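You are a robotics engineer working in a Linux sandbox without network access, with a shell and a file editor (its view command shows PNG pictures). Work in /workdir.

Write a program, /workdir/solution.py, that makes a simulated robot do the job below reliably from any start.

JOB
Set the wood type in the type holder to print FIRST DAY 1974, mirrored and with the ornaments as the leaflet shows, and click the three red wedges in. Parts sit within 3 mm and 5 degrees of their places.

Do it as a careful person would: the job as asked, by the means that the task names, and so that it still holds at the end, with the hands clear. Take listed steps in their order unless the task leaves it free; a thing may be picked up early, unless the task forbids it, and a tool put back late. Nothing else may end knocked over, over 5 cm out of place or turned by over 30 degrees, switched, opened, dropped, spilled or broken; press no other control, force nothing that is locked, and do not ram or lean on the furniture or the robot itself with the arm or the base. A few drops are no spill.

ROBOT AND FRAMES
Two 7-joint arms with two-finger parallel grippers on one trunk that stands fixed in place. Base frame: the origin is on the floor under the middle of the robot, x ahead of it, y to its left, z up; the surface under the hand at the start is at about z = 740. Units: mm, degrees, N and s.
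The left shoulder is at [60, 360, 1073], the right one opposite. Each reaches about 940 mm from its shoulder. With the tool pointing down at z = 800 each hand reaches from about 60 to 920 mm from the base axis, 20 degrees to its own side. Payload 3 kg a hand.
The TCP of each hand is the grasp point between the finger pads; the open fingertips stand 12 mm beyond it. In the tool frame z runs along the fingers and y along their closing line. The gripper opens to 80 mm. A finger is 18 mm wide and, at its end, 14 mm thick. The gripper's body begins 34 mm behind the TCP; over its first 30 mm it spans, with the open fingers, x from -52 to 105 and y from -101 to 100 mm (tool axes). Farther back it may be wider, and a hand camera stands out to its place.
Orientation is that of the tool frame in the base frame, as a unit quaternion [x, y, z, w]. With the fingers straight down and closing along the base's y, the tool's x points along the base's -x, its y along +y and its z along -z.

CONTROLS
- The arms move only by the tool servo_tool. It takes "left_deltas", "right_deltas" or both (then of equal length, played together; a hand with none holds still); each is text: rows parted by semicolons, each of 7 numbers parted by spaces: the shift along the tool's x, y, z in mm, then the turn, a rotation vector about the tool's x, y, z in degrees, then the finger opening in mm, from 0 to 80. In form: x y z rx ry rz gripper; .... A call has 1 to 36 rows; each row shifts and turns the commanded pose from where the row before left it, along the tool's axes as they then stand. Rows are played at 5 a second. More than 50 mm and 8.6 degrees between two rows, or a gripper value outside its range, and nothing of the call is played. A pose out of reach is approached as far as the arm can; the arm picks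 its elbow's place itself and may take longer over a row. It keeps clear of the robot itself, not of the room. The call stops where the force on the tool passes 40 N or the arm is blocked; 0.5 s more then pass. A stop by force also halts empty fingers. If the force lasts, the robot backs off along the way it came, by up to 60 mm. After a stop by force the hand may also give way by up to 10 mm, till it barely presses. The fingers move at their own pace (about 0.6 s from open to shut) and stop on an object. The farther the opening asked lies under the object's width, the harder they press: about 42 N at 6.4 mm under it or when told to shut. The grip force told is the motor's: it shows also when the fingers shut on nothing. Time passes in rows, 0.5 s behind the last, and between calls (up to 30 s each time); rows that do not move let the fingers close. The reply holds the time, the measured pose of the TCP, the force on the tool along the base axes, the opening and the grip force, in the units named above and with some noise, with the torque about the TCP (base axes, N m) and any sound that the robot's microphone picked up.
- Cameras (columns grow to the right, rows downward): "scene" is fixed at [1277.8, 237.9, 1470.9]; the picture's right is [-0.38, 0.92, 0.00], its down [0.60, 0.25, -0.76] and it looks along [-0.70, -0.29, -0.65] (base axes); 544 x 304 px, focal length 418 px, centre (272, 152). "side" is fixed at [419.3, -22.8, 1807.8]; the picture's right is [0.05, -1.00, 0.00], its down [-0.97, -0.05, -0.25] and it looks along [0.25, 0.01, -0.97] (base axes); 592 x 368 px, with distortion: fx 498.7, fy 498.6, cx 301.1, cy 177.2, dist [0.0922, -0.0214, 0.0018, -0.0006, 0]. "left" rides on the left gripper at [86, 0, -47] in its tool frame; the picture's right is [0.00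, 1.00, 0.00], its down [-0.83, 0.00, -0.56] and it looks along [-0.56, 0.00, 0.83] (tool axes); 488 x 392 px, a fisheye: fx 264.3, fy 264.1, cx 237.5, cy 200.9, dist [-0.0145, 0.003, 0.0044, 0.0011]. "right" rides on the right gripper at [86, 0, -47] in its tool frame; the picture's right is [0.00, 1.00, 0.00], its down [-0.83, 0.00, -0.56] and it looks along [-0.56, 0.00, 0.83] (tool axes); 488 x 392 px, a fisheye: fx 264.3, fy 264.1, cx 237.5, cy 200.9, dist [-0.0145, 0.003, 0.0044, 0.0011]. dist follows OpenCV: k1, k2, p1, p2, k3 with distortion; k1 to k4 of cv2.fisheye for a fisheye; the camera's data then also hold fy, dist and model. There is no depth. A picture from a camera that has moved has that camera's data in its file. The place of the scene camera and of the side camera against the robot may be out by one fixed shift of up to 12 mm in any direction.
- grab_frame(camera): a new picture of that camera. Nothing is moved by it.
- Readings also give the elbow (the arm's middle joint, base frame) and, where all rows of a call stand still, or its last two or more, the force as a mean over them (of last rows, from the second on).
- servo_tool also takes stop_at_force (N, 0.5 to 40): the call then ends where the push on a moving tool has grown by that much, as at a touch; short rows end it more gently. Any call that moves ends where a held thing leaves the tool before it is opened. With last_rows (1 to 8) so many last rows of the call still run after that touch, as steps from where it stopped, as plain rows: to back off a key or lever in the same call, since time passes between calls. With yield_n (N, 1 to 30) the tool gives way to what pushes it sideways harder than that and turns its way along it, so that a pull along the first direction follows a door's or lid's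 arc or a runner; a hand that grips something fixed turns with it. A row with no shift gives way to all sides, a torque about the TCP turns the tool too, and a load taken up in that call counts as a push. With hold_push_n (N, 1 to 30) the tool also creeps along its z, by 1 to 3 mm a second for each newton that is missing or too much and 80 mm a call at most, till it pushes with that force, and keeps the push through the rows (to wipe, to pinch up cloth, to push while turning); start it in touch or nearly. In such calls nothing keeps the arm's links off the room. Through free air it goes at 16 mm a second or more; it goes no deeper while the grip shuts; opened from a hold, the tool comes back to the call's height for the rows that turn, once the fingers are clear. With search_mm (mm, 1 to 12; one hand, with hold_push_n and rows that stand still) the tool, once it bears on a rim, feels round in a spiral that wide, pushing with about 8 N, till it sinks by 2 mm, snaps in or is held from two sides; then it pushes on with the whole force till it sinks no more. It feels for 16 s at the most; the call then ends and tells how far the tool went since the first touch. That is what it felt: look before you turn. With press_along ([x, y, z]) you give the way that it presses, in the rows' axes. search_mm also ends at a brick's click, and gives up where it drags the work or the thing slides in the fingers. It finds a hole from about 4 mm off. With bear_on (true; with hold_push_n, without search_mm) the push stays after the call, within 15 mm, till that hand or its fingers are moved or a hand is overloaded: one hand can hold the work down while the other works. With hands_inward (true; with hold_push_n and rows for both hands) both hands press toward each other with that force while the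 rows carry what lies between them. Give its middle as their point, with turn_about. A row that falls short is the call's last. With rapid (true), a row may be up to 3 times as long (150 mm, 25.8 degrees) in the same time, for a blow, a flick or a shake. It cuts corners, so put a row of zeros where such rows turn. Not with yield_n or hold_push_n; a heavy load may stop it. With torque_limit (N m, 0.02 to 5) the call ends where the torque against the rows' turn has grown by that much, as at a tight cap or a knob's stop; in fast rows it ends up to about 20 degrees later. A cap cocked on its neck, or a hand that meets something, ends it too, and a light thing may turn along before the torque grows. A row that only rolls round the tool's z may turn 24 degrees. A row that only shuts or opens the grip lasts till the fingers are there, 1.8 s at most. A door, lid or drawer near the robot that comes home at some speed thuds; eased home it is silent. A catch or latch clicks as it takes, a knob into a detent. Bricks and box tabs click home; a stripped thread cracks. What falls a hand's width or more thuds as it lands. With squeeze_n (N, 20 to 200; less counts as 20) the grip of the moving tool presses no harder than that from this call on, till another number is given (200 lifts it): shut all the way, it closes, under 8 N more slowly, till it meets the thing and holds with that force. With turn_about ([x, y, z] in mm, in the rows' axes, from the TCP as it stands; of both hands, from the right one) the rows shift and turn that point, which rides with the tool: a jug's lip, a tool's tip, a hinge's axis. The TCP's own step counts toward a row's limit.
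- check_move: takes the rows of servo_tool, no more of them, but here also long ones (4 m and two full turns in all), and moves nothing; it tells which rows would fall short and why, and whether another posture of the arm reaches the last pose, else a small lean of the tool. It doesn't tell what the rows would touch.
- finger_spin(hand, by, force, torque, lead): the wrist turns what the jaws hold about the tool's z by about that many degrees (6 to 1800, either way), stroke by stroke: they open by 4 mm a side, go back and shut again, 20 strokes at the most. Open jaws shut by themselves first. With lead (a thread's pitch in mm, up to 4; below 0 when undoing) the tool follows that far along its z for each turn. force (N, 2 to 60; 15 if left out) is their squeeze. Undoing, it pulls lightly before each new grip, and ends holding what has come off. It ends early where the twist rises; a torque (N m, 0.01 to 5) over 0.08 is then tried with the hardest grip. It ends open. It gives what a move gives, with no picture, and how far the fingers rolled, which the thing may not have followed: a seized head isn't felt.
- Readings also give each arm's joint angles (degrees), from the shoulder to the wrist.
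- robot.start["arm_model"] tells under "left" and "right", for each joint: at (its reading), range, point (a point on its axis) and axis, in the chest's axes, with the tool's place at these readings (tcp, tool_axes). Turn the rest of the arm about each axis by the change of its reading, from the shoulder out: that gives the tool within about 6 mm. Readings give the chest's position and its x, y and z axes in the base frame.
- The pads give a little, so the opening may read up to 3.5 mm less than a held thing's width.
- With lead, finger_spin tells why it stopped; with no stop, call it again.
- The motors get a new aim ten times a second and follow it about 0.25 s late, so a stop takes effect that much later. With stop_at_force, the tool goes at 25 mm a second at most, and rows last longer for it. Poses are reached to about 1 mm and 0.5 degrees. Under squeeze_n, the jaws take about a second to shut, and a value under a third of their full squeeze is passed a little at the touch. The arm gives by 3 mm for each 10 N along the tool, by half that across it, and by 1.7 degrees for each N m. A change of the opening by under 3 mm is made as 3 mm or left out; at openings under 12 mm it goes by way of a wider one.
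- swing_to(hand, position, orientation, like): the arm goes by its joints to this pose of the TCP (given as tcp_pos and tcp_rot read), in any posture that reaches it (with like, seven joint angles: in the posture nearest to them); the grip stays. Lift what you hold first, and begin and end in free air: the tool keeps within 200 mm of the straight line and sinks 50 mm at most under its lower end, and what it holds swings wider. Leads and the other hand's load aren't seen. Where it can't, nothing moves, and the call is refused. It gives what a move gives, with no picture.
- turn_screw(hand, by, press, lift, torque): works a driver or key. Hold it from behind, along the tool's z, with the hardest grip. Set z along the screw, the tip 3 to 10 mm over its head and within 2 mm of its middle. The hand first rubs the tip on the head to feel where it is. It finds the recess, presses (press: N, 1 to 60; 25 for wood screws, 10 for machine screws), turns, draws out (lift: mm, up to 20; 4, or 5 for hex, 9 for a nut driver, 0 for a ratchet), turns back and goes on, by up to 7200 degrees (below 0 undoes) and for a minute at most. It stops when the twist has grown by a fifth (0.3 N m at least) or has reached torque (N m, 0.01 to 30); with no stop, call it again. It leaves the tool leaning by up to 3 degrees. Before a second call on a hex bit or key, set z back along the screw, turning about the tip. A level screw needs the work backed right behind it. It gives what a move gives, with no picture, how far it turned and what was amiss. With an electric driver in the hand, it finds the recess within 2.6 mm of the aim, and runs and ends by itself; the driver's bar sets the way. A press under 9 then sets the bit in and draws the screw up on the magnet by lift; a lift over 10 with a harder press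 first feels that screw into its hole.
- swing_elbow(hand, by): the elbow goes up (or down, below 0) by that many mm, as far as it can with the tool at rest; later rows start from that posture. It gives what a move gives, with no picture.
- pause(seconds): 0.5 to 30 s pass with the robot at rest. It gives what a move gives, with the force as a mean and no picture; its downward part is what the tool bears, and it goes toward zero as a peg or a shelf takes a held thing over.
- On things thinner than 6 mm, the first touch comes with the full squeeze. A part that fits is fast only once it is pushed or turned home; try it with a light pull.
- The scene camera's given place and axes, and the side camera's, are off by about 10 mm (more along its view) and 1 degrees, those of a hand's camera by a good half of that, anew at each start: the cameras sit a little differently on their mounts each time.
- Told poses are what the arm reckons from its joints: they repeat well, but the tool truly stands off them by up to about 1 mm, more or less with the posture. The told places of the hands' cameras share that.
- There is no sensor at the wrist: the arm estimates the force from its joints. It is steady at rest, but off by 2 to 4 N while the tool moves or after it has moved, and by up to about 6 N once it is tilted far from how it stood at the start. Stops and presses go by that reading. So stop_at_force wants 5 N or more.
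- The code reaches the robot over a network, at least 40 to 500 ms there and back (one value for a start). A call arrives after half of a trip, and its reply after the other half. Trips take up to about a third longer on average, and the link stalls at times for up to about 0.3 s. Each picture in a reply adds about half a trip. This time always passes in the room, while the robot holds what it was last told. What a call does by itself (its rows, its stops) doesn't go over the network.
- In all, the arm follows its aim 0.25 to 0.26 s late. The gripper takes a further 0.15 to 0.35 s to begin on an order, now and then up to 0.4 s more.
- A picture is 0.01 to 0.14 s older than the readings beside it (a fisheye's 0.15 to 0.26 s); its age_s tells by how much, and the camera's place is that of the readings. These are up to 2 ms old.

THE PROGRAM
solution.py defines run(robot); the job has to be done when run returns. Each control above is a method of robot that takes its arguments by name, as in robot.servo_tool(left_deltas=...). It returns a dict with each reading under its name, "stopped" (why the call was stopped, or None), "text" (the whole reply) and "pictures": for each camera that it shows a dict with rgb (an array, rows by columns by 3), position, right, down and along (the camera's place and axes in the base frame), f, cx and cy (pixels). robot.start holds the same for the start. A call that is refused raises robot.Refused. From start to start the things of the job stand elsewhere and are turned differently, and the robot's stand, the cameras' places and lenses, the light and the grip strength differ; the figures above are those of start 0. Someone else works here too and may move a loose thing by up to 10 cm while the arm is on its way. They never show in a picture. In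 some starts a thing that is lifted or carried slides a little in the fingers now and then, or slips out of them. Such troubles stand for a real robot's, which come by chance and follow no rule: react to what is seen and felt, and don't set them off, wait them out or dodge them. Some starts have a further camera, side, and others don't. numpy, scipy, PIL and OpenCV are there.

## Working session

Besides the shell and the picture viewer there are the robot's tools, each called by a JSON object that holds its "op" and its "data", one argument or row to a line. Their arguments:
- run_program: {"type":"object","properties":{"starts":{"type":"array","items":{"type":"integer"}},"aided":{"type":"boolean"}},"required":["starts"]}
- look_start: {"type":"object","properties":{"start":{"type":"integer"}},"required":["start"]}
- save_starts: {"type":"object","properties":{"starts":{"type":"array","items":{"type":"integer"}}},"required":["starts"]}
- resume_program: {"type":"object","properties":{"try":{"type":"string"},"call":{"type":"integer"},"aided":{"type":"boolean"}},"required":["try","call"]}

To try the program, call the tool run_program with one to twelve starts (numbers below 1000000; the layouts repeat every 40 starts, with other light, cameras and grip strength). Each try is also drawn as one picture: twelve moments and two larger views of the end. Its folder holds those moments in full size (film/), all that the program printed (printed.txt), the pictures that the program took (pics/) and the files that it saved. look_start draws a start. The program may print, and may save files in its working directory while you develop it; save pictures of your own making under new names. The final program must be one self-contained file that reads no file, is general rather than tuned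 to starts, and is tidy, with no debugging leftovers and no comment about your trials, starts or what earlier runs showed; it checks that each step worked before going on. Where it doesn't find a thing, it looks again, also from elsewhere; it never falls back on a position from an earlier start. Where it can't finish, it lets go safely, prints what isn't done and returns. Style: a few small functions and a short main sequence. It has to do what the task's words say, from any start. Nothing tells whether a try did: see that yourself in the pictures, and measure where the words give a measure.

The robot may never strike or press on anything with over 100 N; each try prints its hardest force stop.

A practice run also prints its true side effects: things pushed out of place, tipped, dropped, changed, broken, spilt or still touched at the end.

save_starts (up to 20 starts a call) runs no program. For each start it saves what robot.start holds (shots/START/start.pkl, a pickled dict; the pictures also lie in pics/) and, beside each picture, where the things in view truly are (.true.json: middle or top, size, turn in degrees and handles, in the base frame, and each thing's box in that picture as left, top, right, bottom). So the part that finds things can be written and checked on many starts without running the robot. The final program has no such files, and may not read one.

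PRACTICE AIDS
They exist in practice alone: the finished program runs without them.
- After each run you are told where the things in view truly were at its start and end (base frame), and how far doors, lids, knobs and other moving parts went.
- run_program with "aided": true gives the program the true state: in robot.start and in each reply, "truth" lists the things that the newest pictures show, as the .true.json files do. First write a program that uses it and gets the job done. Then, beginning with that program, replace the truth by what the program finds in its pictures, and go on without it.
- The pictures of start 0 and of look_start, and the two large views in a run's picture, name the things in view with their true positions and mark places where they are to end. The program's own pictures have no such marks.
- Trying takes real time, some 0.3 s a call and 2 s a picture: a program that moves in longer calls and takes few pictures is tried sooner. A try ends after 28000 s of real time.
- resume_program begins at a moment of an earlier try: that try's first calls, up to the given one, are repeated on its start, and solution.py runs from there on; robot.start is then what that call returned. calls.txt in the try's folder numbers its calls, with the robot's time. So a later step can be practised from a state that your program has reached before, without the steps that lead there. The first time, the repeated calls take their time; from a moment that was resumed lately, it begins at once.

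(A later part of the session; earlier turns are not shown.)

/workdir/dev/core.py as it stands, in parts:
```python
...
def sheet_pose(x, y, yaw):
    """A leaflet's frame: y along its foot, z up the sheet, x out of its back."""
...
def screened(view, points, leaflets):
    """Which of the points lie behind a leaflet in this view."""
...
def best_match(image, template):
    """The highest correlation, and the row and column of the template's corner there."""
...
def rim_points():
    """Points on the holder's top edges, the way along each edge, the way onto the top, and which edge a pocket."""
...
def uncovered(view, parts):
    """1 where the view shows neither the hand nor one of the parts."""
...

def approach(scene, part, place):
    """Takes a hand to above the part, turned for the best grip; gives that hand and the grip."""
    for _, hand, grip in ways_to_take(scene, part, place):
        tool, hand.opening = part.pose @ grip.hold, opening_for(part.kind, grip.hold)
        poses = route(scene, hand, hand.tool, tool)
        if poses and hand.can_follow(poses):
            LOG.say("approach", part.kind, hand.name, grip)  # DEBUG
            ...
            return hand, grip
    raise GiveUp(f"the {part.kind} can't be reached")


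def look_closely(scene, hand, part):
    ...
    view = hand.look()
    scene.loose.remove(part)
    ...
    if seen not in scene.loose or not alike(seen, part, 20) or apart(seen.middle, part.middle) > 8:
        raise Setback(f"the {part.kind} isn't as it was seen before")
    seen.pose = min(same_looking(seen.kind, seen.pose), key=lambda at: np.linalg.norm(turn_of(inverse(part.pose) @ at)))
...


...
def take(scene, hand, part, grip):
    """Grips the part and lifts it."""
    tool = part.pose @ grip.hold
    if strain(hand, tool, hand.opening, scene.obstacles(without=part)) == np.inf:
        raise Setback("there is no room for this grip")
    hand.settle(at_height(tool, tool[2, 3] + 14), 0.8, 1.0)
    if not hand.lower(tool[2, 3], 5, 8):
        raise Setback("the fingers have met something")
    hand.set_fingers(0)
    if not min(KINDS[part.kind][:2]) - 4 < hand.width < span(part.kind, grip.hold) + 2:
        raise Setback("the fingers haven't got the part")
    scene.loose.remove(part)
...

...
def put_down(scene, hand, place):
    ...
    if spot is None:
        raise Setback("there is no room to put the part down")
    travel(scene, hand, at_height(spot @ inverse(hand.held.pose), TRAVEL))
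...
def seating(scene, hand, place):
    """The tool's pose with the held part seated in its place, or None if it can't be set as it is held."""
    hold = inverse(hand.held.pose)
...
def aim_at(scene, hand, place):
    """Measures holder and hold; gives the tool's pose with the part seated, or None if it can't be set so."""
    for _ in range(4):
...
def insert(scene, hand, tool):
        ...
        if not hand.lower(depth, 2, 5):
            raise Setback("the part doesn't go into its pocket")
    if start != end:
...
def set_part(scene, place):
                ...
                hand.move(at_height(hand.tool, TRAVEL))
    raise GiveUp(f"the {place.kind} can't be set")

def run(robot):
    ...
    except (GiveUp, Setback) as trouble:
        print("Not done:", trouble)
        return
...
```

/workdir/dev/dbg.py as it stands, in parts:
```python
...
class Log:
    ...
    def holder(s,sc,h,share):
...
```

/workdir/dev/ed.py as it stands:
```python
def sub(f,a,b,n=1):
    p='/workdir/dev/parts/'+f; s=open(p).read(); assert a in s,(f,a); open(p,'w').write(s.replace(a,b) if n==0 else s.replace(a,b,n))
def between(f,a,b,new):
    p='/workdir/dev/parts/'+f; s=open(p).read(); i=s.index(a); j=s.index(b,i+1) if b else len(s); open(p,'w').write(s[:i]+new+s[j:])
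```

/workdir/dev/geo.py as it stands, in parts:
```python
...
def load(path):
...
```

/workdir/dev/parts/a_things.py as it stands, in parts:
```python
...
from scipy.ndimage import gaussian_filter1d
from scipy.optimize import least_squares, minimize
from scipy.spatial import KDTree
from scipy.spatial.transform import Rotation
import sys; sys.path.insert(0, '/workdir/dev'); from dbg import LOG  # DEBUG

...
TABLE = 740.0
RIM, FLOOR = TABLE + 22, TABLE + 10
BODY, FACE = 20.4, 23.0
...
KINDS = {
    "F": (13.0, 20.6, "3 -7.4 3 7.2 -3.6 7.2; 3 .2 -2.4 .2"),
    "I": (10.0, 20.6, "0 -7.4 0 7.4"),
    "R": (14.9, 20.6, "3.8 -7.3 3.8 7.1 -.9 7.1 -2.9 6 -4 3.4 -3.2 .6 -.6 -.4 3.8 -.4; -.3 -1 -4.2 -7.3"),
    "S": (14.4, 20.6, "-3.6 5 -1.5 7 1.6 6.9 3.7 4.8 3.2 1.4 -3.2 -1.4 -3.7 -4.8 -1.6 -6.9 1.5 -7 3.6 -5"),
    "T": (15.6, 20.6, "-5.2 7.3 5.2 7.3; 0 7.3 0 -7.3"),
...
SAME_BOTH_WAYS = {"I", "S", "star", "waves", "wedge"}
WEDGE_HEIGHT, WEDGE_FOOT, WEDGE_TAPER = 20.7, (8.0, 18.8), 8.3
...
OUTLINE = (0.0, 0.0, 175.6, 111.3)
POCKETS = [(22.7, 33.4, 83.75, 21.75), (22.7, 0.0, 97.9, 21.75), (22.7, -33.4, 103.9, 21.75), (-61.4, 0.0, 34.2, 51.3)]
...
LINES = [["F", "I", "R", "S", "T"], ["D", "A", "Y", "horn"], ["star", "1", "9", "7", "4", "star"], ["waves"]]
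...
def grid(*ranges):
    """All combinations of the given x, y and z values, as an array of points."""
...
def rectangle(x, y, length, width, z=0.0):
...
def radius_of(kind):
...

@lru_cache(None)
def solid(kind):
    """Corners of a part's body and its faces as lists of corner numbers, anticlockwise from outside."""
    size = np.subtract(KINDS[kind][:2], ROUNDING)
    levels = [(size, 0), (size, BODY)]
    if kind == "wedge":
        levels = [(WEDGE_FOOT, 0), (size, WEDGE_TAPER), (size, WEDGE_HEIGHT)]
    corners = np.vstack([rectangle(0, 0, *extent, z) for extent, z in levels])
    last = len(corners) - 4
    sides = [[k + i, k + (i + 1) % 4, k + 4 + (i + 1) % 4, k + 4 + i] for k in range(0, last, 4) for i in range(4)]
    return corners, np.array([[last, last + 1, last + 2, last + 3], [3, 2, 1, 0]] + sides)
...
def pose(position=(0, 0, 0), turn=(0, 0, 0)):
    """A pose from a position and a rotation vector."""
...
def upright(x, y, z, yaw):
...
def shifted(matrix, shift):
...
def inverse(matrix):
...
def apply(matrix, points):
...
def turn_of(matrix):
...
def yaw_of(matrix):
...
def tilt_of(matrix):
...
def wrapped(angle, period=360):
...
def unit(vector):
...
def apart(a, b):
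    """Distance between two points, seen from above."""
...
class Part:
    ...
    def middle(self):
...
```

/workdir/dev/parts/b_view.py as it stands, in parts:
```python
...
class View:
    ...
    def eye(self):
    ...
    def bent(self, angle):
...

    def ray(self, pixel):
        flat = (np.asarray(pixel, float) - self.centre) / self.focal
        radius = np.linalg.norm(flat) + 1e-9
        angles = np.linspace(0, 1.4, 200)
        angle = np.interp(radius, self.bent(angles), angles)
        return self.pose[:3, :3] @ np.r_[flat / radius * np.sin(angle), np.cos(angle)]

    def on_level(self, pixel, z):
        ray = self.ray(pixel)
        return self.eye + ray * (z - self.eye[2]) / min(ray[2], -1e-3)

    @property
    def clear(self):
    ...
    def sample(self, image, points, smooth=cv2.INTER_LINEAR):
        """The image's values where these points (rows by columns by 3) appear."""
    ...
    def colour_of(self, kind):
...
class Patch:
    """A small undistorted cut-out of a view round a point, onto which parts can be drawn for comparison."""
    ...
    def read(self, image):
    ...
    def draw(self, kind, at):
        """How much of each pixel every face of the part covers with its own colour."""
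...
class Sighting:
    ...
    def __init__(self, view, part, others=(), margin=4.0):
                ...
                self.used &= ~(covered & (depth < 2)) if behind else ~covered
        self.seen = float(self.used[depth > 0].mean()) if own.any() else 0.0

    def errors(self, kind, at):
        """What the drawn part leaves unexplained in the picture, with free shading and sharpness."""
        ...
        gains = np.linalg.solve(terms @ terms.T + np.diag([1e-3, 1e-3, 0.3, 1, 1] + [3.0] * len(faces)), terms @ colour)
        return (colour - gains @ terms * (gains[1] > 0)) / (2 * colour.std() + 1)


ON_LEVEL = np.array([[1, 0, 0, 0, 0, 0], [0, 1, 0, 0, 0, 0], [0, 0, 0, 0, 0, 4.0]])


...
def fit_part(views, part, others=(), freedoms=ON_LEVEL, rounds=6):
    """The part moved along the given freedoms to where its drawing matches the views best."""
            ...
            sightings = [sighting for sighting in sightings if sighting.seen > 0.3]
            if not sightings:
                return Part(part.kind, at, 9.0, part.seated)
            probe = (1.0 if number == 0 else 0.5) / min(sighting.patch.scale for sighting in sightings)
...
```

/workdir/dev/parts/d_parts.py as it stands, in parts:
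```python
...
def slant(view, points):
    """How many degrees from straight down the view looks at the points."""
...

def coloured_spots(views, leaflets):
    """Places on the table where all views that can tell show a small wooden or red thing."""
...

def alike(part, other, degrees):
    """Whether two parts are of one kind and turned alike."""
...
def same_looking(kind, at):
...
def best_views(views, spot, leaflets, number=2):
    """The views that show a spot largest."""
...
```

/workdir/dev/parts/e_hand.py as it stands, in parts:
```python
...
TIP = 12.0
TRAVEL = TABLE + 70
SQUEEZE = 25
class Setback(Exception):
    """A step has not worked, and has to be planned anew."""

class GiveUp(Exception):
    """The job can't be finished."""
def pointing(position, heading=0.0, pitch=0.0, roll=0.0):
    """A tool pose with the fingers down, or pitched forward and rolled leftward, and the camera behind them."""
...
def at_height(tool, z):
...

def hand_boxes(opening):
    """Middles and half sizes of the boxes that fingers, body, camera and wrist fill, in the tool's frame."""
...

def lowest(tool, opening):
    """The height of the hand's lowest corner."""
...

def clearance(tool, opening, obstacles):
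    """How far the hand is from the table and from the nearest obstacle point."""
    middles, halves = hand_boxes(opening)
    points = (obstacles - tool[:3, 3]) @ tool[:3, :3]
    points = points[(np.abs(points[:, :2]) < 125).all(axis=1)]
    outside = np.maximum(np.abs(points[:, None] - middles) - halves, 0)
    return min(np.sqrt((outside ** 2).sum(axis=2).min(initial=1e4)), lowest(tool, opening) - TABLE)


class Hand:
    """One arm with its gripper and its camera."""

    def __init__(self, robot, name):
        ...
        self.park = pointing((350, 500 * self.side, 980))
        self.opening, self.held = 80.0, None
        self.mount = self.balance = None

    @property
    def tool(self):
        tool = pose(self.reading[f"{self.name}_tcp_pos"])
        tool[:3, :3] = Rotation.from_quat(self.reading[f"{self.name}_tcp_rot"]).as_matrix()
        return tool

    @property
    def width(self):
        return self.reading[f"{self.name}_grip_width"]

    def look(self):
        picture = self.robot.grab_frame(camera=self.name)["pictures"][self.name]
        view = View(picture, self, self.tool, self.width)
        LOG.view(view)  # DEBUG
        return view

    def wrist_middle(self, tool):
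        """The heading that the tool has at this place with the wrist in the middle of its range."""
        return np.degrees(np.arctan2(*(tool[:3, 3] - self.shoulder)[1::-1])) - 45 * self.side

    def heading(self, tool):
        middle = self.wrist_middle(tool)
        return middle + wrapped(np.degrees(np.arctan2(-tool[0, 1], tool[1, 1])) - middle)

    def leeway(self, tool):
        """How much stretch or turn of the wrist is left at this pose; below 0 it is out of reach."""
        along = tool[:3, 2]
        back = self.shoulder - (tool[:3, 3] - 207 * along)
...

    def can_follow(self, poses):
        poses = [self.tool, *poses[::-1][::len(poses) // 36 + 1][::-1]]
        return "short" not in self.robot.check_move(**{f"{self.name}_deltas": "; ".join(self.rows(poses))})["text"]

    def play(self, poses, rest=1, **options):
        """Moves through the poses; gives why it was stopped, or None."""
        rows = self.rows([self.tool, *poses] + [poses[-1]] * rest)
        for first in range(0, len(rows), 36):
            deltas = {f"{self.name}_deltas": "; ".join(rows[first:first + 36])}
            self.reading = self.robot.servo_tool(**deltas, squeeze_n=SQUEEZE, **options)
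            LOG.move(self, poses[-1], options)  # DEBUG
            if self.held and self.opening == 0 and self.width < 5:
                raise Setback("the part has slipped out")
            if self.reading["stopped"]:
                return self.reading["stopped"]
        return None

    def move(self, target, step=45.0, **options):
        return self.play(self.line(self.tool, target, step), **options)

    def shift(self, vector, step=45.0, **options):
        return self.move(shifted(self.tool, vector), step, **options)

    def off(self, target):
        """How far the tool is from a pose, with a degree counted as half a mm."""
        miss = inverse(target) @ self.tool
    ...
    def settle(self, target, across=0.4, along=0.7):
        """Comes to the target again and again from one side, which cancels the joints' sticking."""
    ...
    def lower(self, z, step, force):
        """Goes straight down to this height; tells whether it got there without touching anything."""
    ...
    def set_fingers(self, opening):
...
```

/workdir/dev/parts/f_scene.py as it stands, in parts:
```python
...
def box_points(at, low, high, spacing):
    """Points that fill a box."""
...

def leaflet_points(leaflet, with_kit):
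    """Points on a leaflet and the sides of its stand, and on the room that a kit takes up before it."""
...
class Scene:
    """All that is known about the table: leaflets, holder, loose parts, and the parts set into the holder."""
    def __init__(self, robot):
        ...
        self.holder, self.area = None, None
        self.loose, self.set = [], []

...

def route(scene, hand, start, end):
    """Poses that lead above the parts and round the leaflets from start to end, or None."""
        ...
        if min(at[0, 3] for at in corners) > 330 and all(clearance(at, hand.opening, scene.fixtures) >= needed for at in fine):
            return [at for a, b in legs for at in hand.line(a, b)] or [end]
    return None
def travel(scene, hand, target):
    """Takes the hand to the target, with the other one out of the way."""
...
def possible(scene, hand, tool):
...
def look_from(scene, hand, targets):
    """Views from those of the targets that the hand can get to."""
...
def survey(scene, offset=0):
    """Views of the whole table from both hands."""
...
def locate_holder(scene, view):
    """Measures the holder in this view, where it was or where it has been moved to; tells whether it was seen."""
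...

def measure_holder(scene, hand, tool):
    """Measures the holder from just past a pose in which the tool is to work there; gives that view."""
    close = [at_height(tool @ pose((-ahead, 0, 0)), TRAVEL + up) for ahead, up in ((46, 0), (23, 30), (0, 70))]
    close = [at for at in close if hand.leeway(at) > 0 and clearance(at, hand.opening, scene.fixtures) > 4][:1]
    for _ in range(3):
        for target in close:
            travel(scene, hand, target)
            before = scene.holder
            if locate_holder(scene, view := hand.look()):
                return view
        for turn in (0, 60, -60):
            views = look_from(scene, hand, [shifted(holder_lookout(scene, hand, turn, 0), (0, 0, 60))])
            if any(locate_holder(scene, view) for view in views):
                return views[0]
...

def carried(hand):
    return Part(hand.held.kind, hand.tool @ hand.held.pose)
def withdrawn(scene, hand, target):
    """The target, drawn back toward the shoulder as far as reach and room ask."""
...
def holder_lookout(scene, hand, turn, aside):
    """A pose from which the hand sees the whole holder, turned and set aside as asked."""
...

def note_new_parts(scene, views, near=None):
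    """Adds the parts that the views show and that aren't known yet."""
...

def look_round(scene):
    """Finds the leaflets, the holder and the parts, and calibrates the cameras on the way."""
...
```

```bash
cd /workdir/dev; cp -r parts parts_020; cat > /tmp/e.py <<'E'
import sys; sys.path.insert(0,'/workdir/dev')
from ed import *
between('a_things.py','    @property\n    def corners',None,'''    @property
    def corners(self):
        size, height = KINDS[self.kind][:2], WEDGE_HEIGHT if self.kind == "wedge" else FACE
        return apply(self.pose, np.vstack([rectangle(0, 0, *size), rectangle(0, 0, *size, height)]))

    @property
    def level(self):
        return self.corners[:, 2].min()

    @property
    def stands(self):
        return tilt_of(self.pose) < 12


def on_level(kind, at, z):
    """A part's pose, raised or lowered till the part touches this level."""
    return shifted(at, (0, 0, z - Part(kind, at).level))


@lru_cache(None)
def rests(kind):
    """The poses in which a part can rest at the origin: standing, on each of its sides, and on its face."""
    turns = [(0, 0, 0), (0, 90, 0), (0, -90, 0), (90, 0, 0), (-90, 0, 0), (180, 0, 0)]
    return [on_level(kind, pose(turn=turn) @ pose((0, 0, -BODY / 2)), 0) for turn in turns]


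''')
sub('b_view.py','''    def ray(self, pixel):
        flat = (np.asarray(pixel, float) - self.centre) / self.focal
        radius = np.linalg.norm(flat) + 1e-9
        angles = np.linspace(0, 1.4, 200)
        angle = np.interp(radius, self.bent(angles), angles)
        return self.pose[:3, :3] @ np.r_[flat / radius * np.sin(angle), np.cos(angle)]

    def on_level(self, pixel, z):
        ray = self.ray(pixel)
        return self.eye + ray * (z - self.eye[2]) / min(ray[2], -1e-3)

''','')
sub('b_view.py','''        self.seen = float(self.used[depth > 0].mean()) if own.any() else 0.0
''','''        self.seen = float(self.used[depth > 0].mean()) if own.any() else 0.0
        self.blank = not self.used.any() or self.colour[self.used].std() < 4
''')
sub('b_view.py','''            if not sightings:
''','''            if all(sighting.blank for sighting in sightings):
''')
sub('b_view.py','''        return (colour - gains @ terms * (gains[1] > 0)) / (2 * colour.std() + 1)''','''        return (colour - gains @ terms * (gains[1] > 0) + self.blank * 5) / (2 * colour.std() + 1)''')
between('d_parts.py','def coloured_spots','def alike','''def coloured_spots(views, leaflets, known=(), level=TABLE):
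    """Places on a level where all views that can tell show a small wooden or red thing that isn't known."""
    points = grid(np.arange(250, 1050, 2), np.arange(-600, 750, 2), level + 13)
    least = np.full(points.shape[:2], np.inf, np.float32)
    disc = cv2.getStructuringElement(cv2.MORPH_ELLIPSE, (37, 37))
    for view in views:
        valid = (view.sample(view.clear, points) > 0.9) & (slant(view, points) < 62) & ~screened(view, points, leaflets)
        colour = view.sample(np.maximum(view.wood, view.red), points)
        colour -= 2 * cv2.morphologyEx(cv2.GaussianBlur(colour, (0, 0), 2), cv2.MORPH_OPEN, disc)
        colour *= valid * view.sample(uncovered(view, known), points)
        light = cv2.GaussianBlur(view.sample(view.grey, points), (0, 0), 15)
        share = cv2.GaussianBlur(colour, (0, 0), 3) / (light + 20)
        least = np.where(cv2.erode(np.uint8(valid), np.ones((7, 7))) > 0, np.minimum(least, share), least)
    least[np.isinf(least)] = 0
    peaks = (least == cv2.dilate(least, np.ones((15, 15)))) & (least > 0.05)
    return points[peaks][np.argsort(-least[peaks])]


def likely_parts(view, spot, kinds, level, fallen):
    """Parts of these kinds round the spot that look like what the view shows there, the likeliest first."""
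    tries, height = [], level + BODY / 2
    for kind in kinds:
        slack = 0.75 * radius_of(kind)
        patch = Patch(view, np.r_[spot[:2], height], radius_of(kind) + slack)
        colour, cut = patch.read(view.colour_of(kind)) * patch.read(view.clear), round(slack * patch.scale)
        yaws = range(0, 180 if kind in SAME_BOTH_WAYS and not fallen else 360, 15)
        for rest, yaw in product(rests(kind)[:None if fallen else 1], yaws):
            at = upright(*spot[:2], level, yaw) @ rest
            score, row, column = best_match(colour, patch.draw(kind, at).sum(axis=0)[cut:-cut, cut:-cut])
            rays = patch.points[tuple(patch.size // 2 + np.array([[row - cut, 0], [column - cut, 0]]))] - view.eye
            there, here = rays * (height - view.eye[2]) / rays[:, 2:]
            tries.append(Part(kind, shifted(at, there - here), -score, seated=TABLE + 5 < level < RIM - 5))
    return sorted(tries, key=lambda part: part.misfit)


def recognise(views, spot, others, level=TABLE, fallen=None):
    """The standing part that fits best at a spot, with the misfits of the kinds that come close.

    If fallen names a kind, it is the best fitting part of that kind instead, however it rests.
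    """
    near = grid(spot[0] + np.arange(-6, 7, 3), spot[1] + np.arange(-6, 7, 3), level + BODY / 2)
    red = views[0].sample(views[0].red, near).mean() > views[0].sample(views[0].wood, near).mean()
    kinds, chosen = [fallen] if fallen else [kind for kind in KINDS if (kind == "wedge") == red], []
    for view in views[:None if fallen else 1]:
        wanted = len(chosen) + (4 if fallen else 5)
        for part in likely_parts(view, spot, kinds, level, fallen):
            if len(chosen) < wanted and not any(alike(part, other, 40) for other in chosen):
                chosen.append(part)
    fits = sorted((fit_part(views, part, others) for part in chosen), key=lambda part: part.misfit)
    fits[0].rivals = {part.kind: part.misfit for part in fits[::-1]}
    return fits[0]


''')
between('e_hand.py','def hand_boxes','def lowest','''def above(tool):
    """The pose drawn back along the fingers to the height at which the hand travels."""
    return tool @ pose((0, 0, min(TRAVEL - tool[2, 3], 80) / min(tool[2, 2], -0.5))) if tool[2, 3] < TRAVEL else tool


def hand_boxes(opening):
    """Middles and half sizes of the boxes that fingers, body, camera and wrist fill, in the tool's frame."""
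    tips, knuckles = opening / 2 + 14, opening / 2 + 27
    boxes = [((-9, -tips, -10), (9, tips, TIP)), ((-11, -knuckles, -34), (11, knuckles, -8)),
             ((-33, -101, -100), (33, 101, -34)), ((-52, -22, -100), (105, 22, -33)), ((-65, -65, -330), (65, 65, -100))]
    low, high = np.array(boxes, float).transpose(1, 0, 2)
    return (low + high) / 2, (high - low) / 2


''')
between('e_hand.py','def clearance','class Hand','''def clearance(tool, opening, obstacles):
    """How far the hand is from the table and from the nearest obstacle point; below 0 where they overlap."""
    middles, halves = hand_boxes(opening)
    points = (obstacles - tool[:3, 3]) @ tool[:3, :3]
    points = points[(np.abs(points[:, :2]) < 125).all(axis=1)]
    gaps = np.abs(points[:, None] - middles) - halves
    distances = np.linalg.norm(np.maximum(gaps, 0), axis=2) + np.minimum(gaps.max(axis=2), 0)
    return min(distances.min(initial=100), lowest(tool, opening) - TABLE)


''')
between('e_hand.py','    def can_follow','    def move(','''    def can_follow(self, poses):
        rows = self.rows([self.tool, *poses[::-1][::len(poses) // 36 + 1][::-1]])
        try:
            return "short" not in self.robot.check_move(**{f"{self.name}_deltas": "; ".join(rows)})["text"]
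        except self.robot.Refused:
            return False

    def play(self, poses, rest=1, **options):
        """Moves through the poses; gives why it was stopped, or None."""
        rows = self.rows([self.tool, *poses] + [poses[-1]] * rest)
        for first in range(0, len(rows), 36):
            deltas = {f"{self.name}_deltas": "; ".join(rows[first:first + 36])}
            try:
                self.reading = self.robot.servo_tool(**deltas, squeeze_n=SQUEEZE, **options)
            except self.robot.Refused as refusal:
                raise Setback(f"a move was refused: {refusal}") from refusal
            LOG.move(self, poses[-1], options)  # DEBUG
            self.clicks += "snap" in self.reading["text"] or "click" in self.reading["text"]
            if self.held and self.width < 5:
                raise Slip(f"the {self.held.kind} has slipped out of the fingers")
            if self.reading["stopped"]:
                return self.reading["stopped"]
        return None

''')
sub('e_hand.py','self.opening, self.held = 80.0, None','self.opening, self.held, self.clicks = 80.0, None, 0')
sub('e_hand.py','''class GiveUp''','''class Slip(Setback):
    """The held part has left the fingers."""


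class GiveUp''')
between('f_scene.py','    @property\n    def seated','def route','''    @property
    def seated(self):
        return [Part(part.kind, self.holder @ part.pose, seated=True) for part in self.set]

    @property
    def known(self):
        return self.loose + self.seated

    def over_holder(self, spot, margin=0.0):
        return bool(np.all(np.abs(apply(inverse(self.holder), spot)[:2]) < np.array(OUTLINE[2:]) / 2 + margin))

    def obstacles(self, without=None):
        points = [self.fixtures, apply(self.holder, holder_points())]
        for part in self.known:
            if part is not without:
                width, depth = KINDS[part.kind][:2]
                points.append(box_points(part.pose, (-width / 2, -depth / 2, 0), (width / 2, depth / 2, FACE), 8))
        return np.vstack(points)


''')
sub('f_scene.py','''def leaflet_points''','''@lru_cache(None)
def holder_points():
    """Points on the holder's top, on its pockets' rims and on their floors."""
    points = box_points(np.eye(4), (-88, -56, 0), (88, 56, 0), 7)
    for pocket in POCKETS:
        points[(np.abs(points[:, :2] - pocket[:2]) < np.array(pocket[2:]) / 2).all(axis=1), 2] = FLOOR - RIM
    return np.vstack([points, rim_points()[0] * (1, 1, 0)])


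def leaflet_points''')
sub('f_scene.py','self.loose, self.set = [], []','self.loose, self.set, self.lost = [], [], None')
sub('f_scene.py','for at in hand.line(a, b)] or [end]','for at in hand.line(a, b, 30 if hand.held else 45)] or [end]')
between('f_scene.py','def measure_holder','def carried','''def measure_holder(scene, hand, tool):
    """Measures the holder from just past a pose in which the tool is to work there; gives that view."""
    close = [at_height(tool @ pose((-ahead, 0, 0)), TRAVEL + up) for ahead, up in ((46, 0), (23, 30), (0, 70))]
    close = [at for at in close if hand.leeway(at) > 0 and clearance(at, hand.opening, scene.fixtures) > 4]
    wide = [shifted(holder_lookout(scene, hand, turn, 0), (0, 0, 60)) for turn in (0, 60, -60, 30)]
    for target in close[:1] + [at for at in wide if possible(scene, hand, at)]:
        travel(scene, hand, target)
        if locate_holder(scene, view := hand.look()):
            return view
    raise Setback("the holder can't be seen")


''')
between('f_scene.py','def note_new_parts','def look_round','''def note(scene, part, sure=False):
    """Adds a part to the loose ones if it fits well and isn't among them yet; tells whether it did."""
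    LOG.part("note", part)  # DEBUG
    part.sure = sure
    new = part.misfit < GOOD_FIT and all(np.linalg.norm(part.middle - other.middle) > 9 for other in scene.known)
    scene.loose += [part] * new
    return new


def note_new_parts(scene, views):
    """Adds the parts that stand on the table in these views and that aren't known yet."""
    def unknown(spot):
        near = any(apart(spot, part.middle) < radius_of(part.kind) for part in scene.loose)
        return not near and not scene.over_holder(spot, 10)

    spots = coloured_spots(views, scene.leaflets)
    for spot in spots:
        sources = best_views(views, spot, scene.leaflets)
        if unknown(spot) and sources:
            others = [Part("R", upright(*at[:2], TABLE, 0)) for at in spots if apart(at, spot) > 30 and unknown(at)]
            note(scene, recognise(sources, spot, others + scene.known))


def views_round(scene, spot, height, number):
    """Views of a spot from several sides, with the hand that gets nearest to it."""
    hand, views = min(scene.hands, key=lambda hand: apart(hand.shoulder, spot)), []
    hand.opening, bearing = 80.0, np.degrees(np.arctan2(*(spot - hand.shoulder)[1::-1]))
    for turn in (0, -100 * hand.side, 80 * hand.side, 180, -50 * hand.side, 40 * hand.side):
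        target = pointing(apply(upright(*spot[:2], TABLE, bearing + turn), (86 - height / 1.6, 0, height)), bearing + turn)
        near = withdrawn(scene, hand, target)
        if len(views) < number and (apart(near[:3, 3], target[:3, 3]) < 110 or not views):
            views += look_from(scene, hand, [near])
    return views


def examine(scene, spot, kind):
    """Looks at a spot from close by, and notes the part that stands there, or else a fallen one of this kind."""
    scene.loose = [part for part in scene.loose if apart(part.middle, spot) > 12]
    views = best_views(views_round(scene, spot, 90, 3), spot, scene.leaflets, 3)
    levels = [FLOOR, RIM, FLOOR + FACE] * scene.over_holder(spot, 8) + [TABLE] * (not scene.over_holder(spot, -8))
    if views:
        fits = [recognise(views, spot, scene.known, level, kind) for level in levels]
        best = min(fits + [recognise(views, spot, scene.known)] * (TABLE in levels), key=lambda part: part.misfit)
        leaning = fit_part(views, best, scene.known, FREE, rounds=9)
        LOG.part("examined", best), LOG.part("leaning", leaning)  # DEBUG
        note(scene, leaning if leaning.misfit < 0.75 * best.misfit else best, sure=True)


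def strays(scene, views):
    """The spots where these views show a part that isn't known."""
    return [spot for level in (TABLE, RIM) for spot in coloured_spots(views, scene.leaflets, scene.known, level)
            if scene.over_holder(spot) == (level == RIM)]


def suspects(scene, kind):
    """Spots where a missing part may be, the likeliest first; looks over the table again as they run out."""
    if scene.lost is not None:
        near, scene.lost = scene.lost, None
        views = views_round(scene, near, 170, 2)
        if apart(near, scene.holder[:3, 3]) < 200:
            any(locate_holder(scene, view) for view in views)
        spots = [spot for view in views for spot in strays(scene, [view])]
        spots = [spot for spot in spots + [near] * scene.over_holder(near) if apart(spot, near) < 220]
        yield from sorted(spots, key=lambda spot: apart(spot, near) or 60)[:5]
    for offset in (None, 40, -40, 0):
        if offset is not None:
            scene.loose = []
            note_new_parts(scene, views := survey(scene, offset))
            yield from strays(scene, views)[:6]
        doubtful = [part for part in scene.loose if not part.sure]
        doubtful.sort(key=lambda part: part.rivals.get(kind, 0.35) - 2 * part.misfit)
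        yield from [part.middle for part in doubtful[:2 if offset is None else 5]]


def find(scene, kind):
    """The loose part that is likeliest to be of this kind."""
    spots = suspects(scene, kind)
    while not any(part.kind == kind for part in scene.loose):
        spot = next(spots, None)
        if spot is None:
            raise GiveUp(f"no {kind} can be found")
        if not any(part.kind == kind or part.sure and apart(part.middle, spot) < 15 for part in scene.loose):
            examine(scene, spot, kind)
    found = [part for part in scene.loose if part.kind == kind]
    return min(found, key=lambda part: part.misfit + apart(part.middle, scene.holder[:3, 3]) / 3000 - part.sure)


''')
sub('b_view.py','''ON_LEVEL = np.array([[1, 0, 0, 0, 0, 0], [0, 1, 0, 0, 0, 0], [0, 0, 0, 0, 0, 4.0]])
''','''FREE = np.diag([1, 1, 1, 4, 4, 4.0])
ON_LEVEL = FREE[[0, 1, 5]]
GOOD_FIT = 0.23
''')
sub('a_things.py','import least_squares, minimize','import differential_evolution, least_squares, minimize')
E
python3 /tmp/e.py
cat > parts/g_plan.py <<'E'
# ---------------------------------------------------------------- planning

OVER_TYPE = FLOOR + BODY + 1.0 - RIM


def places():
    """Kind and pose in the holder's frame of all the type, in the leaflet's order, and of the three wedges."""
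    result = []
    for (x, y, length, _), line in zip(POCKETS, LINES):
        kinds = line if line == ["waves"] else line + ["wedge"]
        widths = np.array([KINDS[kind][0] for kind in kinds])
        widths += (length - widths.sum()) / len(kinds)
        middles = x + length / 2 - np.cumsum(widths) + widths / 2
        result += [Part(kind, pose((middle, y, FLOOR - RIM))) for kind, middle in zip(kinds, middles)]
    return sorted(result, key=lambda place: place.kind == "wedge")


def reach_along(part, direction):
    """How far a part's body reaches from its middle in this direction."""
    return float(np.abs(direction @ part.pose[:3, :3]) @ (*KINDS[part.kind][:2], BODY)) / 2


@dataclass(frozen=True)
class Grip:
    """A way to hold a part: how the tool is turned, and where the fingertips are against the middle of its top."""
    heading: float
    pitch: float = 0.0
    roll: float = 0.0
    depth: float = 4.9
    ahead: float = 0.0
    aside: float = 0.0

    def tool(self, part):
        level = part.pose[:3, np.abs(part.pose[2, :3]).argmin() if not part.stands else 0]
        heading = np.degrees(np.arctan2(level[1], level[0])) + self.heading
        tips = (self.ahead, self.aside, reach_along(part, np.array([0, 0, 1])) - self.depth)
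        return pointing(apply(upright(*part.middle, heading), tips), heading, self.pitch, self.roll) @ pose((0, 0, -TIP))

    def hold(self, part):
        """The tool's pose in the part's frame once the fingers have shut."""
        return inverse(part.pose) @ self.tool(part) @ pose((0, -self.aside, 0))

    def opening(self, part):
        return min(2 * (reach_along(part, self.tool(part)[:3, 1]) + abs(self.aside)) + 9, 80.0)

    @property
    def awkwardness(self):
        askew = abs(wrapped(self.heading, 90)) / 5 + abs(self.roll) / 3 * (1 + abs(self.aside) / 8)
        return askew + abs(self.pitch) / 8 + abs(self.aside) / 5 + abs(self.ahead) / 5


SETTING_GRIPS = [Grip(heading, pitch) for heading, pitch in product((0, 180), (0, 8, -8))]
SQUARE_GRIPS = [Grip(heading, pitch, 0, depth, ahead) for heading, (pitch, ahead), depth in product(
    (0, 90, 180, 270), [(0, 0), (10, 0), (-10, 0), (-20, 0), (23, -5), (18, -5), (-45, 5), (-39, 5)], (7.5, 5, 2.5))]


def opening_for(kind, hold):
    """The opening that frees a part that is held like this."""
    return min(2 * reach_along(Part(kind, np.eye(4)), hold[:3, 1]) + 9, 80.0)


def margins(hand, tool, opening, obstacles):
    """The arm's leeway at a pose, and the hand's clearance there and on the way down to it."""
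    high = above(tool)
    leeway = min(hand.leeway(tool), hand.leeway(high))
    if leeway < -60:
        return leeway, 0.0
    return leeway, min(clearance(at, opening, obstacles) for at in (tool, (tool + high) / 2, high))


def strain(hand, tool, opening, obstacles):
    """A cost that grows as a pose gets tight; infinite where it can't be had."""
    leeway, room = margins(hand, tool, opening, obstacles)
    return np.inf if room < 1.5 or leeway < 0 else 10 / room + 20 / (leeway + 6)


def round_about(obstacles, spot):
    return obstacles[np.linalg.norm(obstacles - spot, axis=1) < 300]


def release_pose(scene, seat, opening):
    """The tool's pose above a part's seat where the fingers stay clear of the type round it."""
    return shifted(seat, (0, 0, max(scene.holder[2, 3] + OVER_TYPE - lowest(seat, opening), 0.5)))


def best_seat(scene, hand, place, hold):
    """The cost of setting a part, held like this, into its place, and the tool's pose with the part seated."""
    opening = opening_for(place.kind, hold)
    tools = [scene.holder @ seat @ hold for seat in same_looking(place.kind, place.pose)]
    costs = [(strain(hand, release_pose(scene, tool, opening), opening, scene.fixtures), tool) for tool in tools]
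    return min(costs, key=lambda cost: cost[0])


def settings(scene, place):
    """Cost, hand and grip of each way to set a part into this place."""
    options = [(best_seat(scene, hand, place, grip.hold(place))[0] + 3 * grip.awkwardness, hand, grip)
               for hand, grip in product(scene.hands, SETTING_GRIPS)]
    return [option for option in options if option[0] < np.inf]


def takings(options, part, obstacles):
    """Those of the options with which the part can be taken up, with that cost added, the easiest first."""
    costs = [(cost + strain(hand, grip.tool(part), grip.opening(part), obstacles), hand, grip)
             for cost, hand, grip in options if cost < np.inf]
    return sorted((option for option in costs if option[0] < np.inf), key=lambda option: option[0])


def landing(kind, hold):
    """The most upright pose on the table that the hand can give a part that it holds like this, with its cost."""
    opening = opening_for(kind, hold)
    for rest, lean in product(rests(kind), (0, 4, -4, 8, -8, 11, -11, 14, -14, 17, -17, 20, -20, 23, -23)):
        at = on_level(kind, pose(turn=lean * (rest @ hold)[:3, 1]) @ rest, TABLE)
        if lowest(at @ hold, opening) > TABLE + 2 and (at @ hold)[2, 2] < -0.5:
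            return (tilt_of(rest) + 2 * abs(lean)) / 3, at
    return np.inf, None


def odd_grip(hand, part, obstacles, seed):
    """The least awkward of all grips with which this hand gets at a part in a tight place."""
    def cost(values):
        grip = Grip(*values)
        leeway, room = margins(hand, grip.tool(part), grip.opening(part), obstacles)
        return grip.awkwardness + 3 * max(10 - leeway, 0) + 4 * max(6 - room, 0)

    aside = max(35 - reach_along(part, unit(part.pose[:3, 0] + part.pose[:3, 1])), 1)
    bounds = [(0, 360), (-50, 28), (-25, 25), (4.5, 9), (-5, 5), (-aside, aside)]
    return Grip(*differential_evolution(cost, bounds, maxiter=50, popsize=10, seed=seed, polish=False).x)


def ways_to_take(scene, part, place):
    """Hands and grips for a part, the best first: those that can set it, then those that can only fetch it."""
    near = round_about(scene.obstacles(without=part), part.middle)
    if part.stands:
        yield from takings(settings(scene, place), part, near)
    costs = {grip: landing(part.kind, grip.hold(part))[0] + grip.awkwardness + 20 / grip.depth ** 2
             for grip in SQUARE_GRIPS if grip.depth > 4 or not part.stands}
    yield from takings([(costs[grip], hand, grip) for hand, grip in product(scene.hands, costs)], part, near)[:12]
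    hands = [hand for hand in scene.hands if apart(hand.shoulder, part.middle) < 980]
    for seeds in ((0, 1), (2, 3), (4, 5)):
        grips = [(hand, odd_grip(hand, part, near, seed)) for hand, seed in product(hands, seeds)]
        yield from takings([(grip.awkwardness, hand, grip) for hand, grip in grips], part, near)


def free_spots(scene, obstacles):
    """Places among the parts with plenty of room, the handiest for both hands first."""
    spots = [spot for spot in grid(np.arange(400, 800, 20), np.arange(-300, 400, 20), 0).reshape(-1, 3)
             if cv2.pointPolygonTest(scene.area, (spot[0], spot[1]), True) > -40]
    room = KDTree(obstacles[:, :2]).query(np.array(spots)[:, :2])[0]
    costs = [apart(spot, (560, scene.holder[1, 3] / 2)) - 6 * min(free, 70) for spot, free in zip(spots, room)]
    return [spots[n] for n in np.argsort(costs) if room[n] > 35]


def stopovers(scene, hand, place):
    """Poses on the table for the held part, from which it can be taken on toward its place."""
    hold, obstacles = inverse(hand.held.pose), scene.obstacles()
    rest, options = landing(place.kind, hold)[1], settings(scene, place)
    for spot in free_spots(scene, obstacles)[:180:3] if rest is not None else []:
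        near, tries = round_about(obstacles, (*spot[:2], TABLE)), []
        for yaw in range(0, 360, 20):
            at = upright(*spot, yaw) @ rest
            cost = strain(hand, at @ hold, opening_for(place.kind, hold), near)
            if cost < np.inf and tilt_of(at) < 45:
                onward = takings(options, Part(place.kind, upright(*at[:2, 3], TABLE, yaw_of(at))), near)
                cost += onward[0][0] if onward else np.inf
            tries += [(cost, yaw)] * bool(cost < np.inf)
        yield from [upright(*spot, yaw) @ rest for _, yaw in sorted(tries)[:2]]


E
cat > parts/h_job.py <<'E'
# ---------------------------------------------------------------- the steps of the job


def go_above(scene, hand, tool):
    """Takes the hand to above a pose, if the arm can go on to that pose; tells whether it did."""
    poses = route(scene, hand, hand.tool, above(tool))
    if poses is None or not hand.can_follow(poses + hand.line(above(tool), tool)):
        return False
    travel(scene, hand, above(tool))
    return True


def approach(scene, part, place):
    """Takes a hand to above the part, turned for the best grip; gives that hand and the grip."""
    for _, hand, grip in ways_to_take(scene, part, place):
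        hand.opening = grip.opening(part)
        LOG.say("approach", part.kind, hand.name, grip)  # DEBUG
        if go_above(scene, hand, grip.tool(part)):
            return hand, grip
    scene.loose.remove(part)
    scene.lost = part.middle
    raise Setback(f"the {part.kind} can't be reached")


def look_closely(scene, hand, part):
    """The part as a look from close by shows it, if it still is as it was seen before."""
    view = hand.look()
    scene.loose.remove(part)
    if part.stands and not part.seated:
        seen = recognise([view], part.middle, scene.known, part.level)
    else:
        seen = fit_part([view], part, scene.known)
    if not note(scene, seen, sure=True):
        scene.lost = part.middle
    if seen not in scene.loose or not alike(seen, part, 20) or apart(seen.middle, part.middle) > 8:
        raise Setback(f"the {part.kind} isn't as it was seen before")
    seen.pose = min(same_looking(seen.kind, seen.pose), key=lambda at: np.linalg.norm(turn_of(inverse(part.pose) @ at)))
    return seen


def take(scene, hand, part, grip):
    """Grips the part and lifts it."""
    tool, hold = grip.tool(part), grip.hold(part)
    if margins(hand, tool, hand.opening, scene.obstacles(without=part))[1] < 0.5:
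        raise Setback("there is no room for this grip")
    hand.settle(tool @ pose((0, 0, -grip.depth - 9)), 0.8, 1.0)
    hand.shift(tool[:3, 2] * (tool[:3, 2] @ (tool - hand.tool)[:3, 3]), step=5, stop_at_force=8)
    short = tool[:3, 2] @ (tool - hand.tool)[:3, 3]
    if short > grip.depth / 2:
        raise Setback("the fingers have met something")
    hand.set_fingers(0)
    if not min(KINDS[part.kind][:2]) - 4 < hand.width < opening_for(part.kind, hold) - 5:
        raise Setback("the fingers haven't got the part")
    scene.loose.remove(part)
    hand.held = Part(part.kind, inverse(hold @ pose((0, 0, -short))))
    if hand.move(above(hand.tool), step=15, rest=0):
        raise Setback("the part has caught on something")


def measure_hold(scene, hand, view):
    """Finds how the part sits in the fingers now; it may have slid."""
    axes, freedoms = view.tool[:3, :3].T, np.zeros((6, 6))
    freedoms[:3, :3], freedoms[3:, 3:] = axes, 4 * axes
    square = np.abs(hand.held.pose[1, :3]).max() > 0.995
    seen = fit_part([view], carried(hand), scene.known, freedoms[:2])
    slid = fit_part([view], seen, scene.known, freedoms[[0, 1, 2, 4]] if square else freedoms, rounds=9)
    for fit in (seen, slid):  # DEBUG
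        change = inverse(view.tool) @ fit.pose @ inverse(hand.held.pose) @ pose(hand.held.middle)  # DEBUG
        LOG.say("hold", fit.kind, "change", change[:3, 3] - hand.held.middle, turn_of(change), "misfit", fit.misfit)  # DEBUG
    seen = slid if slid.misfit < 0.8 * seen.misfit - 0.015 else seen
    if seen.misfit < 0.35:
        hand.held = Part(seen.kind, inverse(view.tool) @ seen.pose)


def fetch(scene, place):
    """Finds the part for a place and takes it up; gives the hand that holds it."""
    part = find(scene, place.kind)
    hand, grip = approach(scene, part, place)
    take(scene, hand, look_closely(scene, hand, part), grip)
    return hand


def put_down(scene, hand, place):
    """Puts the held part on the table, standing if it can be, to take it up again in a better way."""
    for _ in range(2):
        hold = inverse(hand.held.pose)
        spot = next((at for at in stopovers(scene, hand, place) if go_above(scene, hand, at @ hold)), None)
        if spot is None:
            raise Setback("there is no room to put the part down")
        measure_hold(scene, hand, hand.look())
        if np.linalg.norm(turn_of(hold @ hand.held.pose)) < 6:
            break
    tool = spot @ hold
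    tool = shifted(tool, (0, 0, TABLE - Part(place.kind, tool @ hand.held.pose).level))
    LOG.say("put down", spot[:3, 3], "tilt", tilt_of(spot), "tool tilt", 180 - tilt_of(tool))  # DEBUG
    if not hand.move(shifted(tool, (0, 0, 5)), step=10, rest=0, stop_at_force=8):
        hand.lower(tool[2, 3] - 2, 1, 5)
    part, opening = carried(hand), opening_for(place.kind, hold)
    hand.held = None
    hand.set_fingers(opening)
    hand.move(above(hand.tool), step=20)
    if tilt_of(part.pose) < 30:
        scene.loose.append(Part(part.kind, upright(*part.pose[:2, 3], TABLE, yaw_of(part.pose)), sure=True))
    else:
        examine(scene, part.middle, part.kind)


def seating(scene, hand, place):
    """The tool's pose with the held part seated in its place, or None if it can't be set as it is held."""
    hold = inverse(hand.held.pose)
    if abs(hold[1, 1]) < 0.995 or hold[2, 2] > -0.95:
        return None
    cost, tool = best_seat(scene, hand, place, hold)
    drop = release_pose(scene, tool, hand.width)[2, 3] - tool[2, 3]
    LOG.say("aim", cost, "drop", drop)  # DEBUG
    return tool if cost < np.inf and drop < 8.7 else None


def aim_at(scene, hand, place):
    """Measures holder and hold; gives the tool's pose with the part seated, or None if it can't be set so."""
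    tool = seating(scene, hand, place)
    for _ in range(4):
        if tool is None:
            break
        measure_hold(scene, hand, measure_holder(scene, hand, tool))
        meant, tool = tool, seating(scene, hand, place)
        if tool is not None and np.linalg.norm((tool - meant)[:3, 3]) < 15 and hand.off(tool) < 150:
            return tool
    return None


def lag(scene, place):
    """How far short of its own place the last part in this place's row stands."""
    row = [(part, at) for part, at in zip(scene.set, places()) if at.pose[1, 3] == place.pose[1, 3]]
    return max(row[-1][1].pose[0, 3] - row[-1][0].pose[0, 3], 0) if row and place.kind != "waves" else 0.0


def lower_in(scene, hand, tool, allowance):
    """Lowers the held part into its pocket; if it meets the rim, feels across the pocket for the way in."""
    depth = release_pose(scene, tool, hand.width)[2, 3]
    hand.settle(shifted(tool, (0, 0, FACE + 4)), 0.25)
    hand.lower(depth, 2, 5)
    if allowance < hand.tool[2, 3] - depth < tool[2, 3] + RIM - FLOOR + 3 - depth:
        LOG.say("RIM", hand.tool[2, 3] - tool[2, 3])  # DEBUG
        here = shifted(hand.tool, (0, 0, -1.5))
        hand.play([shifted(here, scene.holder[:3, 1] * k) for k in (0, 0.8, 1.6, 0.8, 0, -0.8, -1.6, -0.8, 0)])
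        hand.lower(depth, 2, 5)
    if hand.tool[2, 3] - depth > allowance:
        raise Setback("the part doesn't go into its pocket")


def insert(scene, hand, place, tool):
    """Sets the held part into its pocket a little way from its neighbour, closes the row up and lets go."""
    along, behind = scene.holder[:3, 0], lag(scene, place)
    gap = {"waves": 0.0, "wedge": 0.3 + behind / 2}.get(place.kind, behind + 3.8)
    lower_in(scene, hand, shifted(tool, -gap * along), 3.5 if place.kind == "wedge" else 1.5)
    if place.kind not in ("waves", "wedge"):
        near, far = (shifted(hand.tool, along * (along @ (tool - hand.tool)[:3, 3] + past)) for past in (-1.5, 3))
        hand.play(hand.line(hand.tool, near, 1.5) + hand.line(near, far, 0.5), stop_at_force=5)
        closed = along @ hand.tool[:3, 3]
        LOG.say("closed at", closed - along @ tool[:3, 3], "holder z", scene.holder[2, 3])  # DEBUG
        for _ in range(4):
            if (free := closed - along @ hand.tool[:3, 3]) < 1.1:
                hand.shift(along * (free - 1.7))
        LOG.say("free", closed - along @ hand.tool[:3, 3])  # DEBUG
    hand.held = None
    hand.set_fingers(hand.width + 3.6)
    hand.move(at_height(hand.tool, TRAVEL), step=15, rest=0)


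def stands_in(scene, part, place):
    """Whether a part stands in the pocket at this place, or short of it by no more than the next part can push."""
    seats = [inverse(scene.holder @ place.pose) @ at for at in same_looking(part.kind, part.pose)]
    room = 4.5 if place.kind in ("waves", "wedge") or place.kind in [line[-1] for line in LINES] else 9
    return part.kind == place.kind and part.misfit < GOOD_FIT and any(
        -room < at[0, 3] < 3.5 and abs(at[1, 3]) < 2 and abs(at[2, 3]) < 5 and np.linalg.norm(turn_of(at)) < 12 for at in seats)


def check_seat(scene, hand, place, tool):
    """Looks where the part has come to stand."""
    scene.set.append(place)
    try:
        view = measure_holder(scene, hand, tool)
    finally:
        scene.set.pop()
    seen = fit_part([view], Part(place.kind, scene.holder @ place.pose, seated=True), scene.known)
    miss = inverse(scene.holder @ place.pose) @ seen.pose  # DEBUG
    LOG.say("seat", place.kind, miss[:3, 3], "yaw", yaw_of(miss), "misfit", seen.misfit)  # DEBUG
    if stands_in(scene, seen, place):
        scene.loose.append(seen)


def set_part(scene, place):
    """Gets a part of the right kind to stand in the place."""
    misses = 0
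    for _ in range(16):
        try:
            hand = next((hand for hand in scene.hands if hand.held), None)
            if hand is None and stands_in(scene, part := find(scene, place.kind), place):
                scene.loose.remove(part)
                shift = inverse(scene.holder @ place.pose) @ part.pose
                scene.set.append(Part(place.kind, place.pose @ pose((shift[0, 3], 0, 0))))
                return
            hand = hand or fetch(scene, place)
            tool = aim_at(scene, hand, place) if misses < 2 else None
            if tool is None:
                misses = 0
                put_down(scene, hand, place)
                continue
            misses += 1
            insert(scene, hand, place, tool)
            scene.lost, count = apply(scene.holder @ place.pose, (-8, 0, 10)), len(scene.loose)
            check_seat(scene, hand, place, tool)
            if len(scene.loose) == count:
                examine(scene, scene.lost, place.kind)
        except Setback as setback:
            LOG.say("SETBACK", setback)  # DEBUG
            recover(scene, setback)
    raise GiveUp(f"the {place.kind} can't be set")


def recover(scene, setback):
    """Takes stock after a setback, and brings a hand that is down back up."""
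    for hand in scene.hands:
        if hand.held and hand.width < 5:
            scene.lost, hand.held = carried(hand).middle, None
        if hand.tool[2, 3] < TRAVEL - 2:
            if not hand.held and hand.opening == 0 and hand.width > 5:
                hand.set_fingers(hand.width + 5)
            hand.move(above(hand.tool), step=15)


def click_in(scene, hand, place):
    """Pushes a wedge down with the shut fingertips till it clicks."""
    for force in (25, 32, 38):
        hand.set_fingers(0)
        top = apply(scene.holder @ place.pose, (-5, 0, WEDGE_HEIGHT + TIP))
        tool, clicks = pointing(top, hand.heading(hand.tool)), hand.clicks
        travel(scene, hand, above(tool))
        hand.settle(shifted(tool, (0, 0, 10)), 1.0, 1.0)
        hand.lower(top[2] - force * 0.7, 1, force)
        hand.move(above(tool))
        if hand.clicks > clicks:
            return
    raise GiveUp("a wedge doesn't click in")


def run(robot):
    scene = Scene(robot)
    LOG.start(scene)  # DEBUG
    try:
        look_round(scene)
        for place in places():
            set_part(scene, place)
            if place.kind == "wedge":
                click_in(scene, min(scene.hands, key=lambda hand: apart(hand.tool[:3, 3], scene.holder[:3, 3])), place)
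    except (GiveUp, Setback) as trouble:
        print("Not done:", trouble)
        return
    for hand in scene.hands:
        travel(scene, hand, hand.park)
E
sh build.sh; cat > t20.py <<'E'
from dv import *
Ls=pickle.load(open('layouts.pkl','rb'))
class Rb:
    start=pickle.load(open('/workdir/shots/0/start.pkl','rb'))
def scene_of(s):
    H,parts,B=Ls[s]; sc=Scene(Rb); b=B[0] if B[0] is not None else sheet_pose(830,0,0)
    b=sheet_pose(b[0,3]-3,b[1,3],0); o=B[1] if B[1] is not None and B[1][1,3]>b[1,3]+550 else shifted(b,(5,630,0))
    sc.leaflets=[b,o]; sc.fixtures=np.vstack([leaflet_points(b,0),leaflet_points(o,1)]); sc.holder=H; sc.loose=[Part(p.kind,p.pose) for p in parts]
    sc.area=cv2.convexHull(np.float32([p.middle[:2] for p in parts]+[H[:2,3]])); return sc
def fmt(g): return 'h%.0f p%.0f r%.0f d%.0f a%.0f s%.0f'%(wrapped(g.heading,90),g.pitch,g.roll,g.depth,g.ahead,g.aside)
if __name__=='__main__':
  for s in map(int,sys.argv[1:]) if sys.argv[1:] else range(40):
    sc=scene_of(s); t=time.time(); out=[]; nd=0;nf=0
    for pl in places():
        if not settings(sc,pl): out.append('NOSET:'+pl.kind); continue
        c=[p for p in sc.loose if p.kind==pl.kind]
        if not c: continue
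        p=c[0]; plan=None
        for c_,h,g in ways_to_take(sc,p,pl):
            h.opening=g.opening(p)
            if route(sc,h,h.park,above(g.tool(p))): plan=g; break
        if plan is None: out.append('NOPICK:%s%s yaw %d dleaf %s'%(p.kind,p.middle[:2],yaw_of(p.pose),p.middle[:2]-sc.leaflets[0][:2,3]))
        elif g in SETTING_GRIPS: nd+=1
        else:
            nf+=1; T=g.tool(p); mg=margins(h,T,h.opening,round_about(sc.obstacles(without=p),p.middle))
            sc.loose.remove(p); h.held=Part(p.kind,inverse(g.hold(p)))
            if next(stopovers(sc,h,pl),None) is None: out.append('NOSTOP')
            h.held=None; sc.loose.append(p)
            if g not in SQUARE_GRIPS: out.append('%s(%s l%.0f c%.0f)'%(p.kind,fmt(g),*mg))
        sc.loose.remove(p); sc.set.append(pl)
    print(s,nd,nf,'%.0fs'%(time.time()-t),*out,flush=True)
E
timeout 550 python3 t20.py 2 16 28 32 3 0 1 4
```

```text
2 13 2 1s
16 11 3 15s NOPICK:F[ 919. -168.] yaw 40 dleaf [  89.05 -244.95]
28 12 3 2s
32 12 3 1s
3 10 5 19s I(h17 p-22 r-0 d5 a0 s-0 l10 c9)
0 11 4 23s T(h11 p14 r0 d5 a-0 s-0 l60 c6)
1 12 3 1s
4 13 2 2s
```

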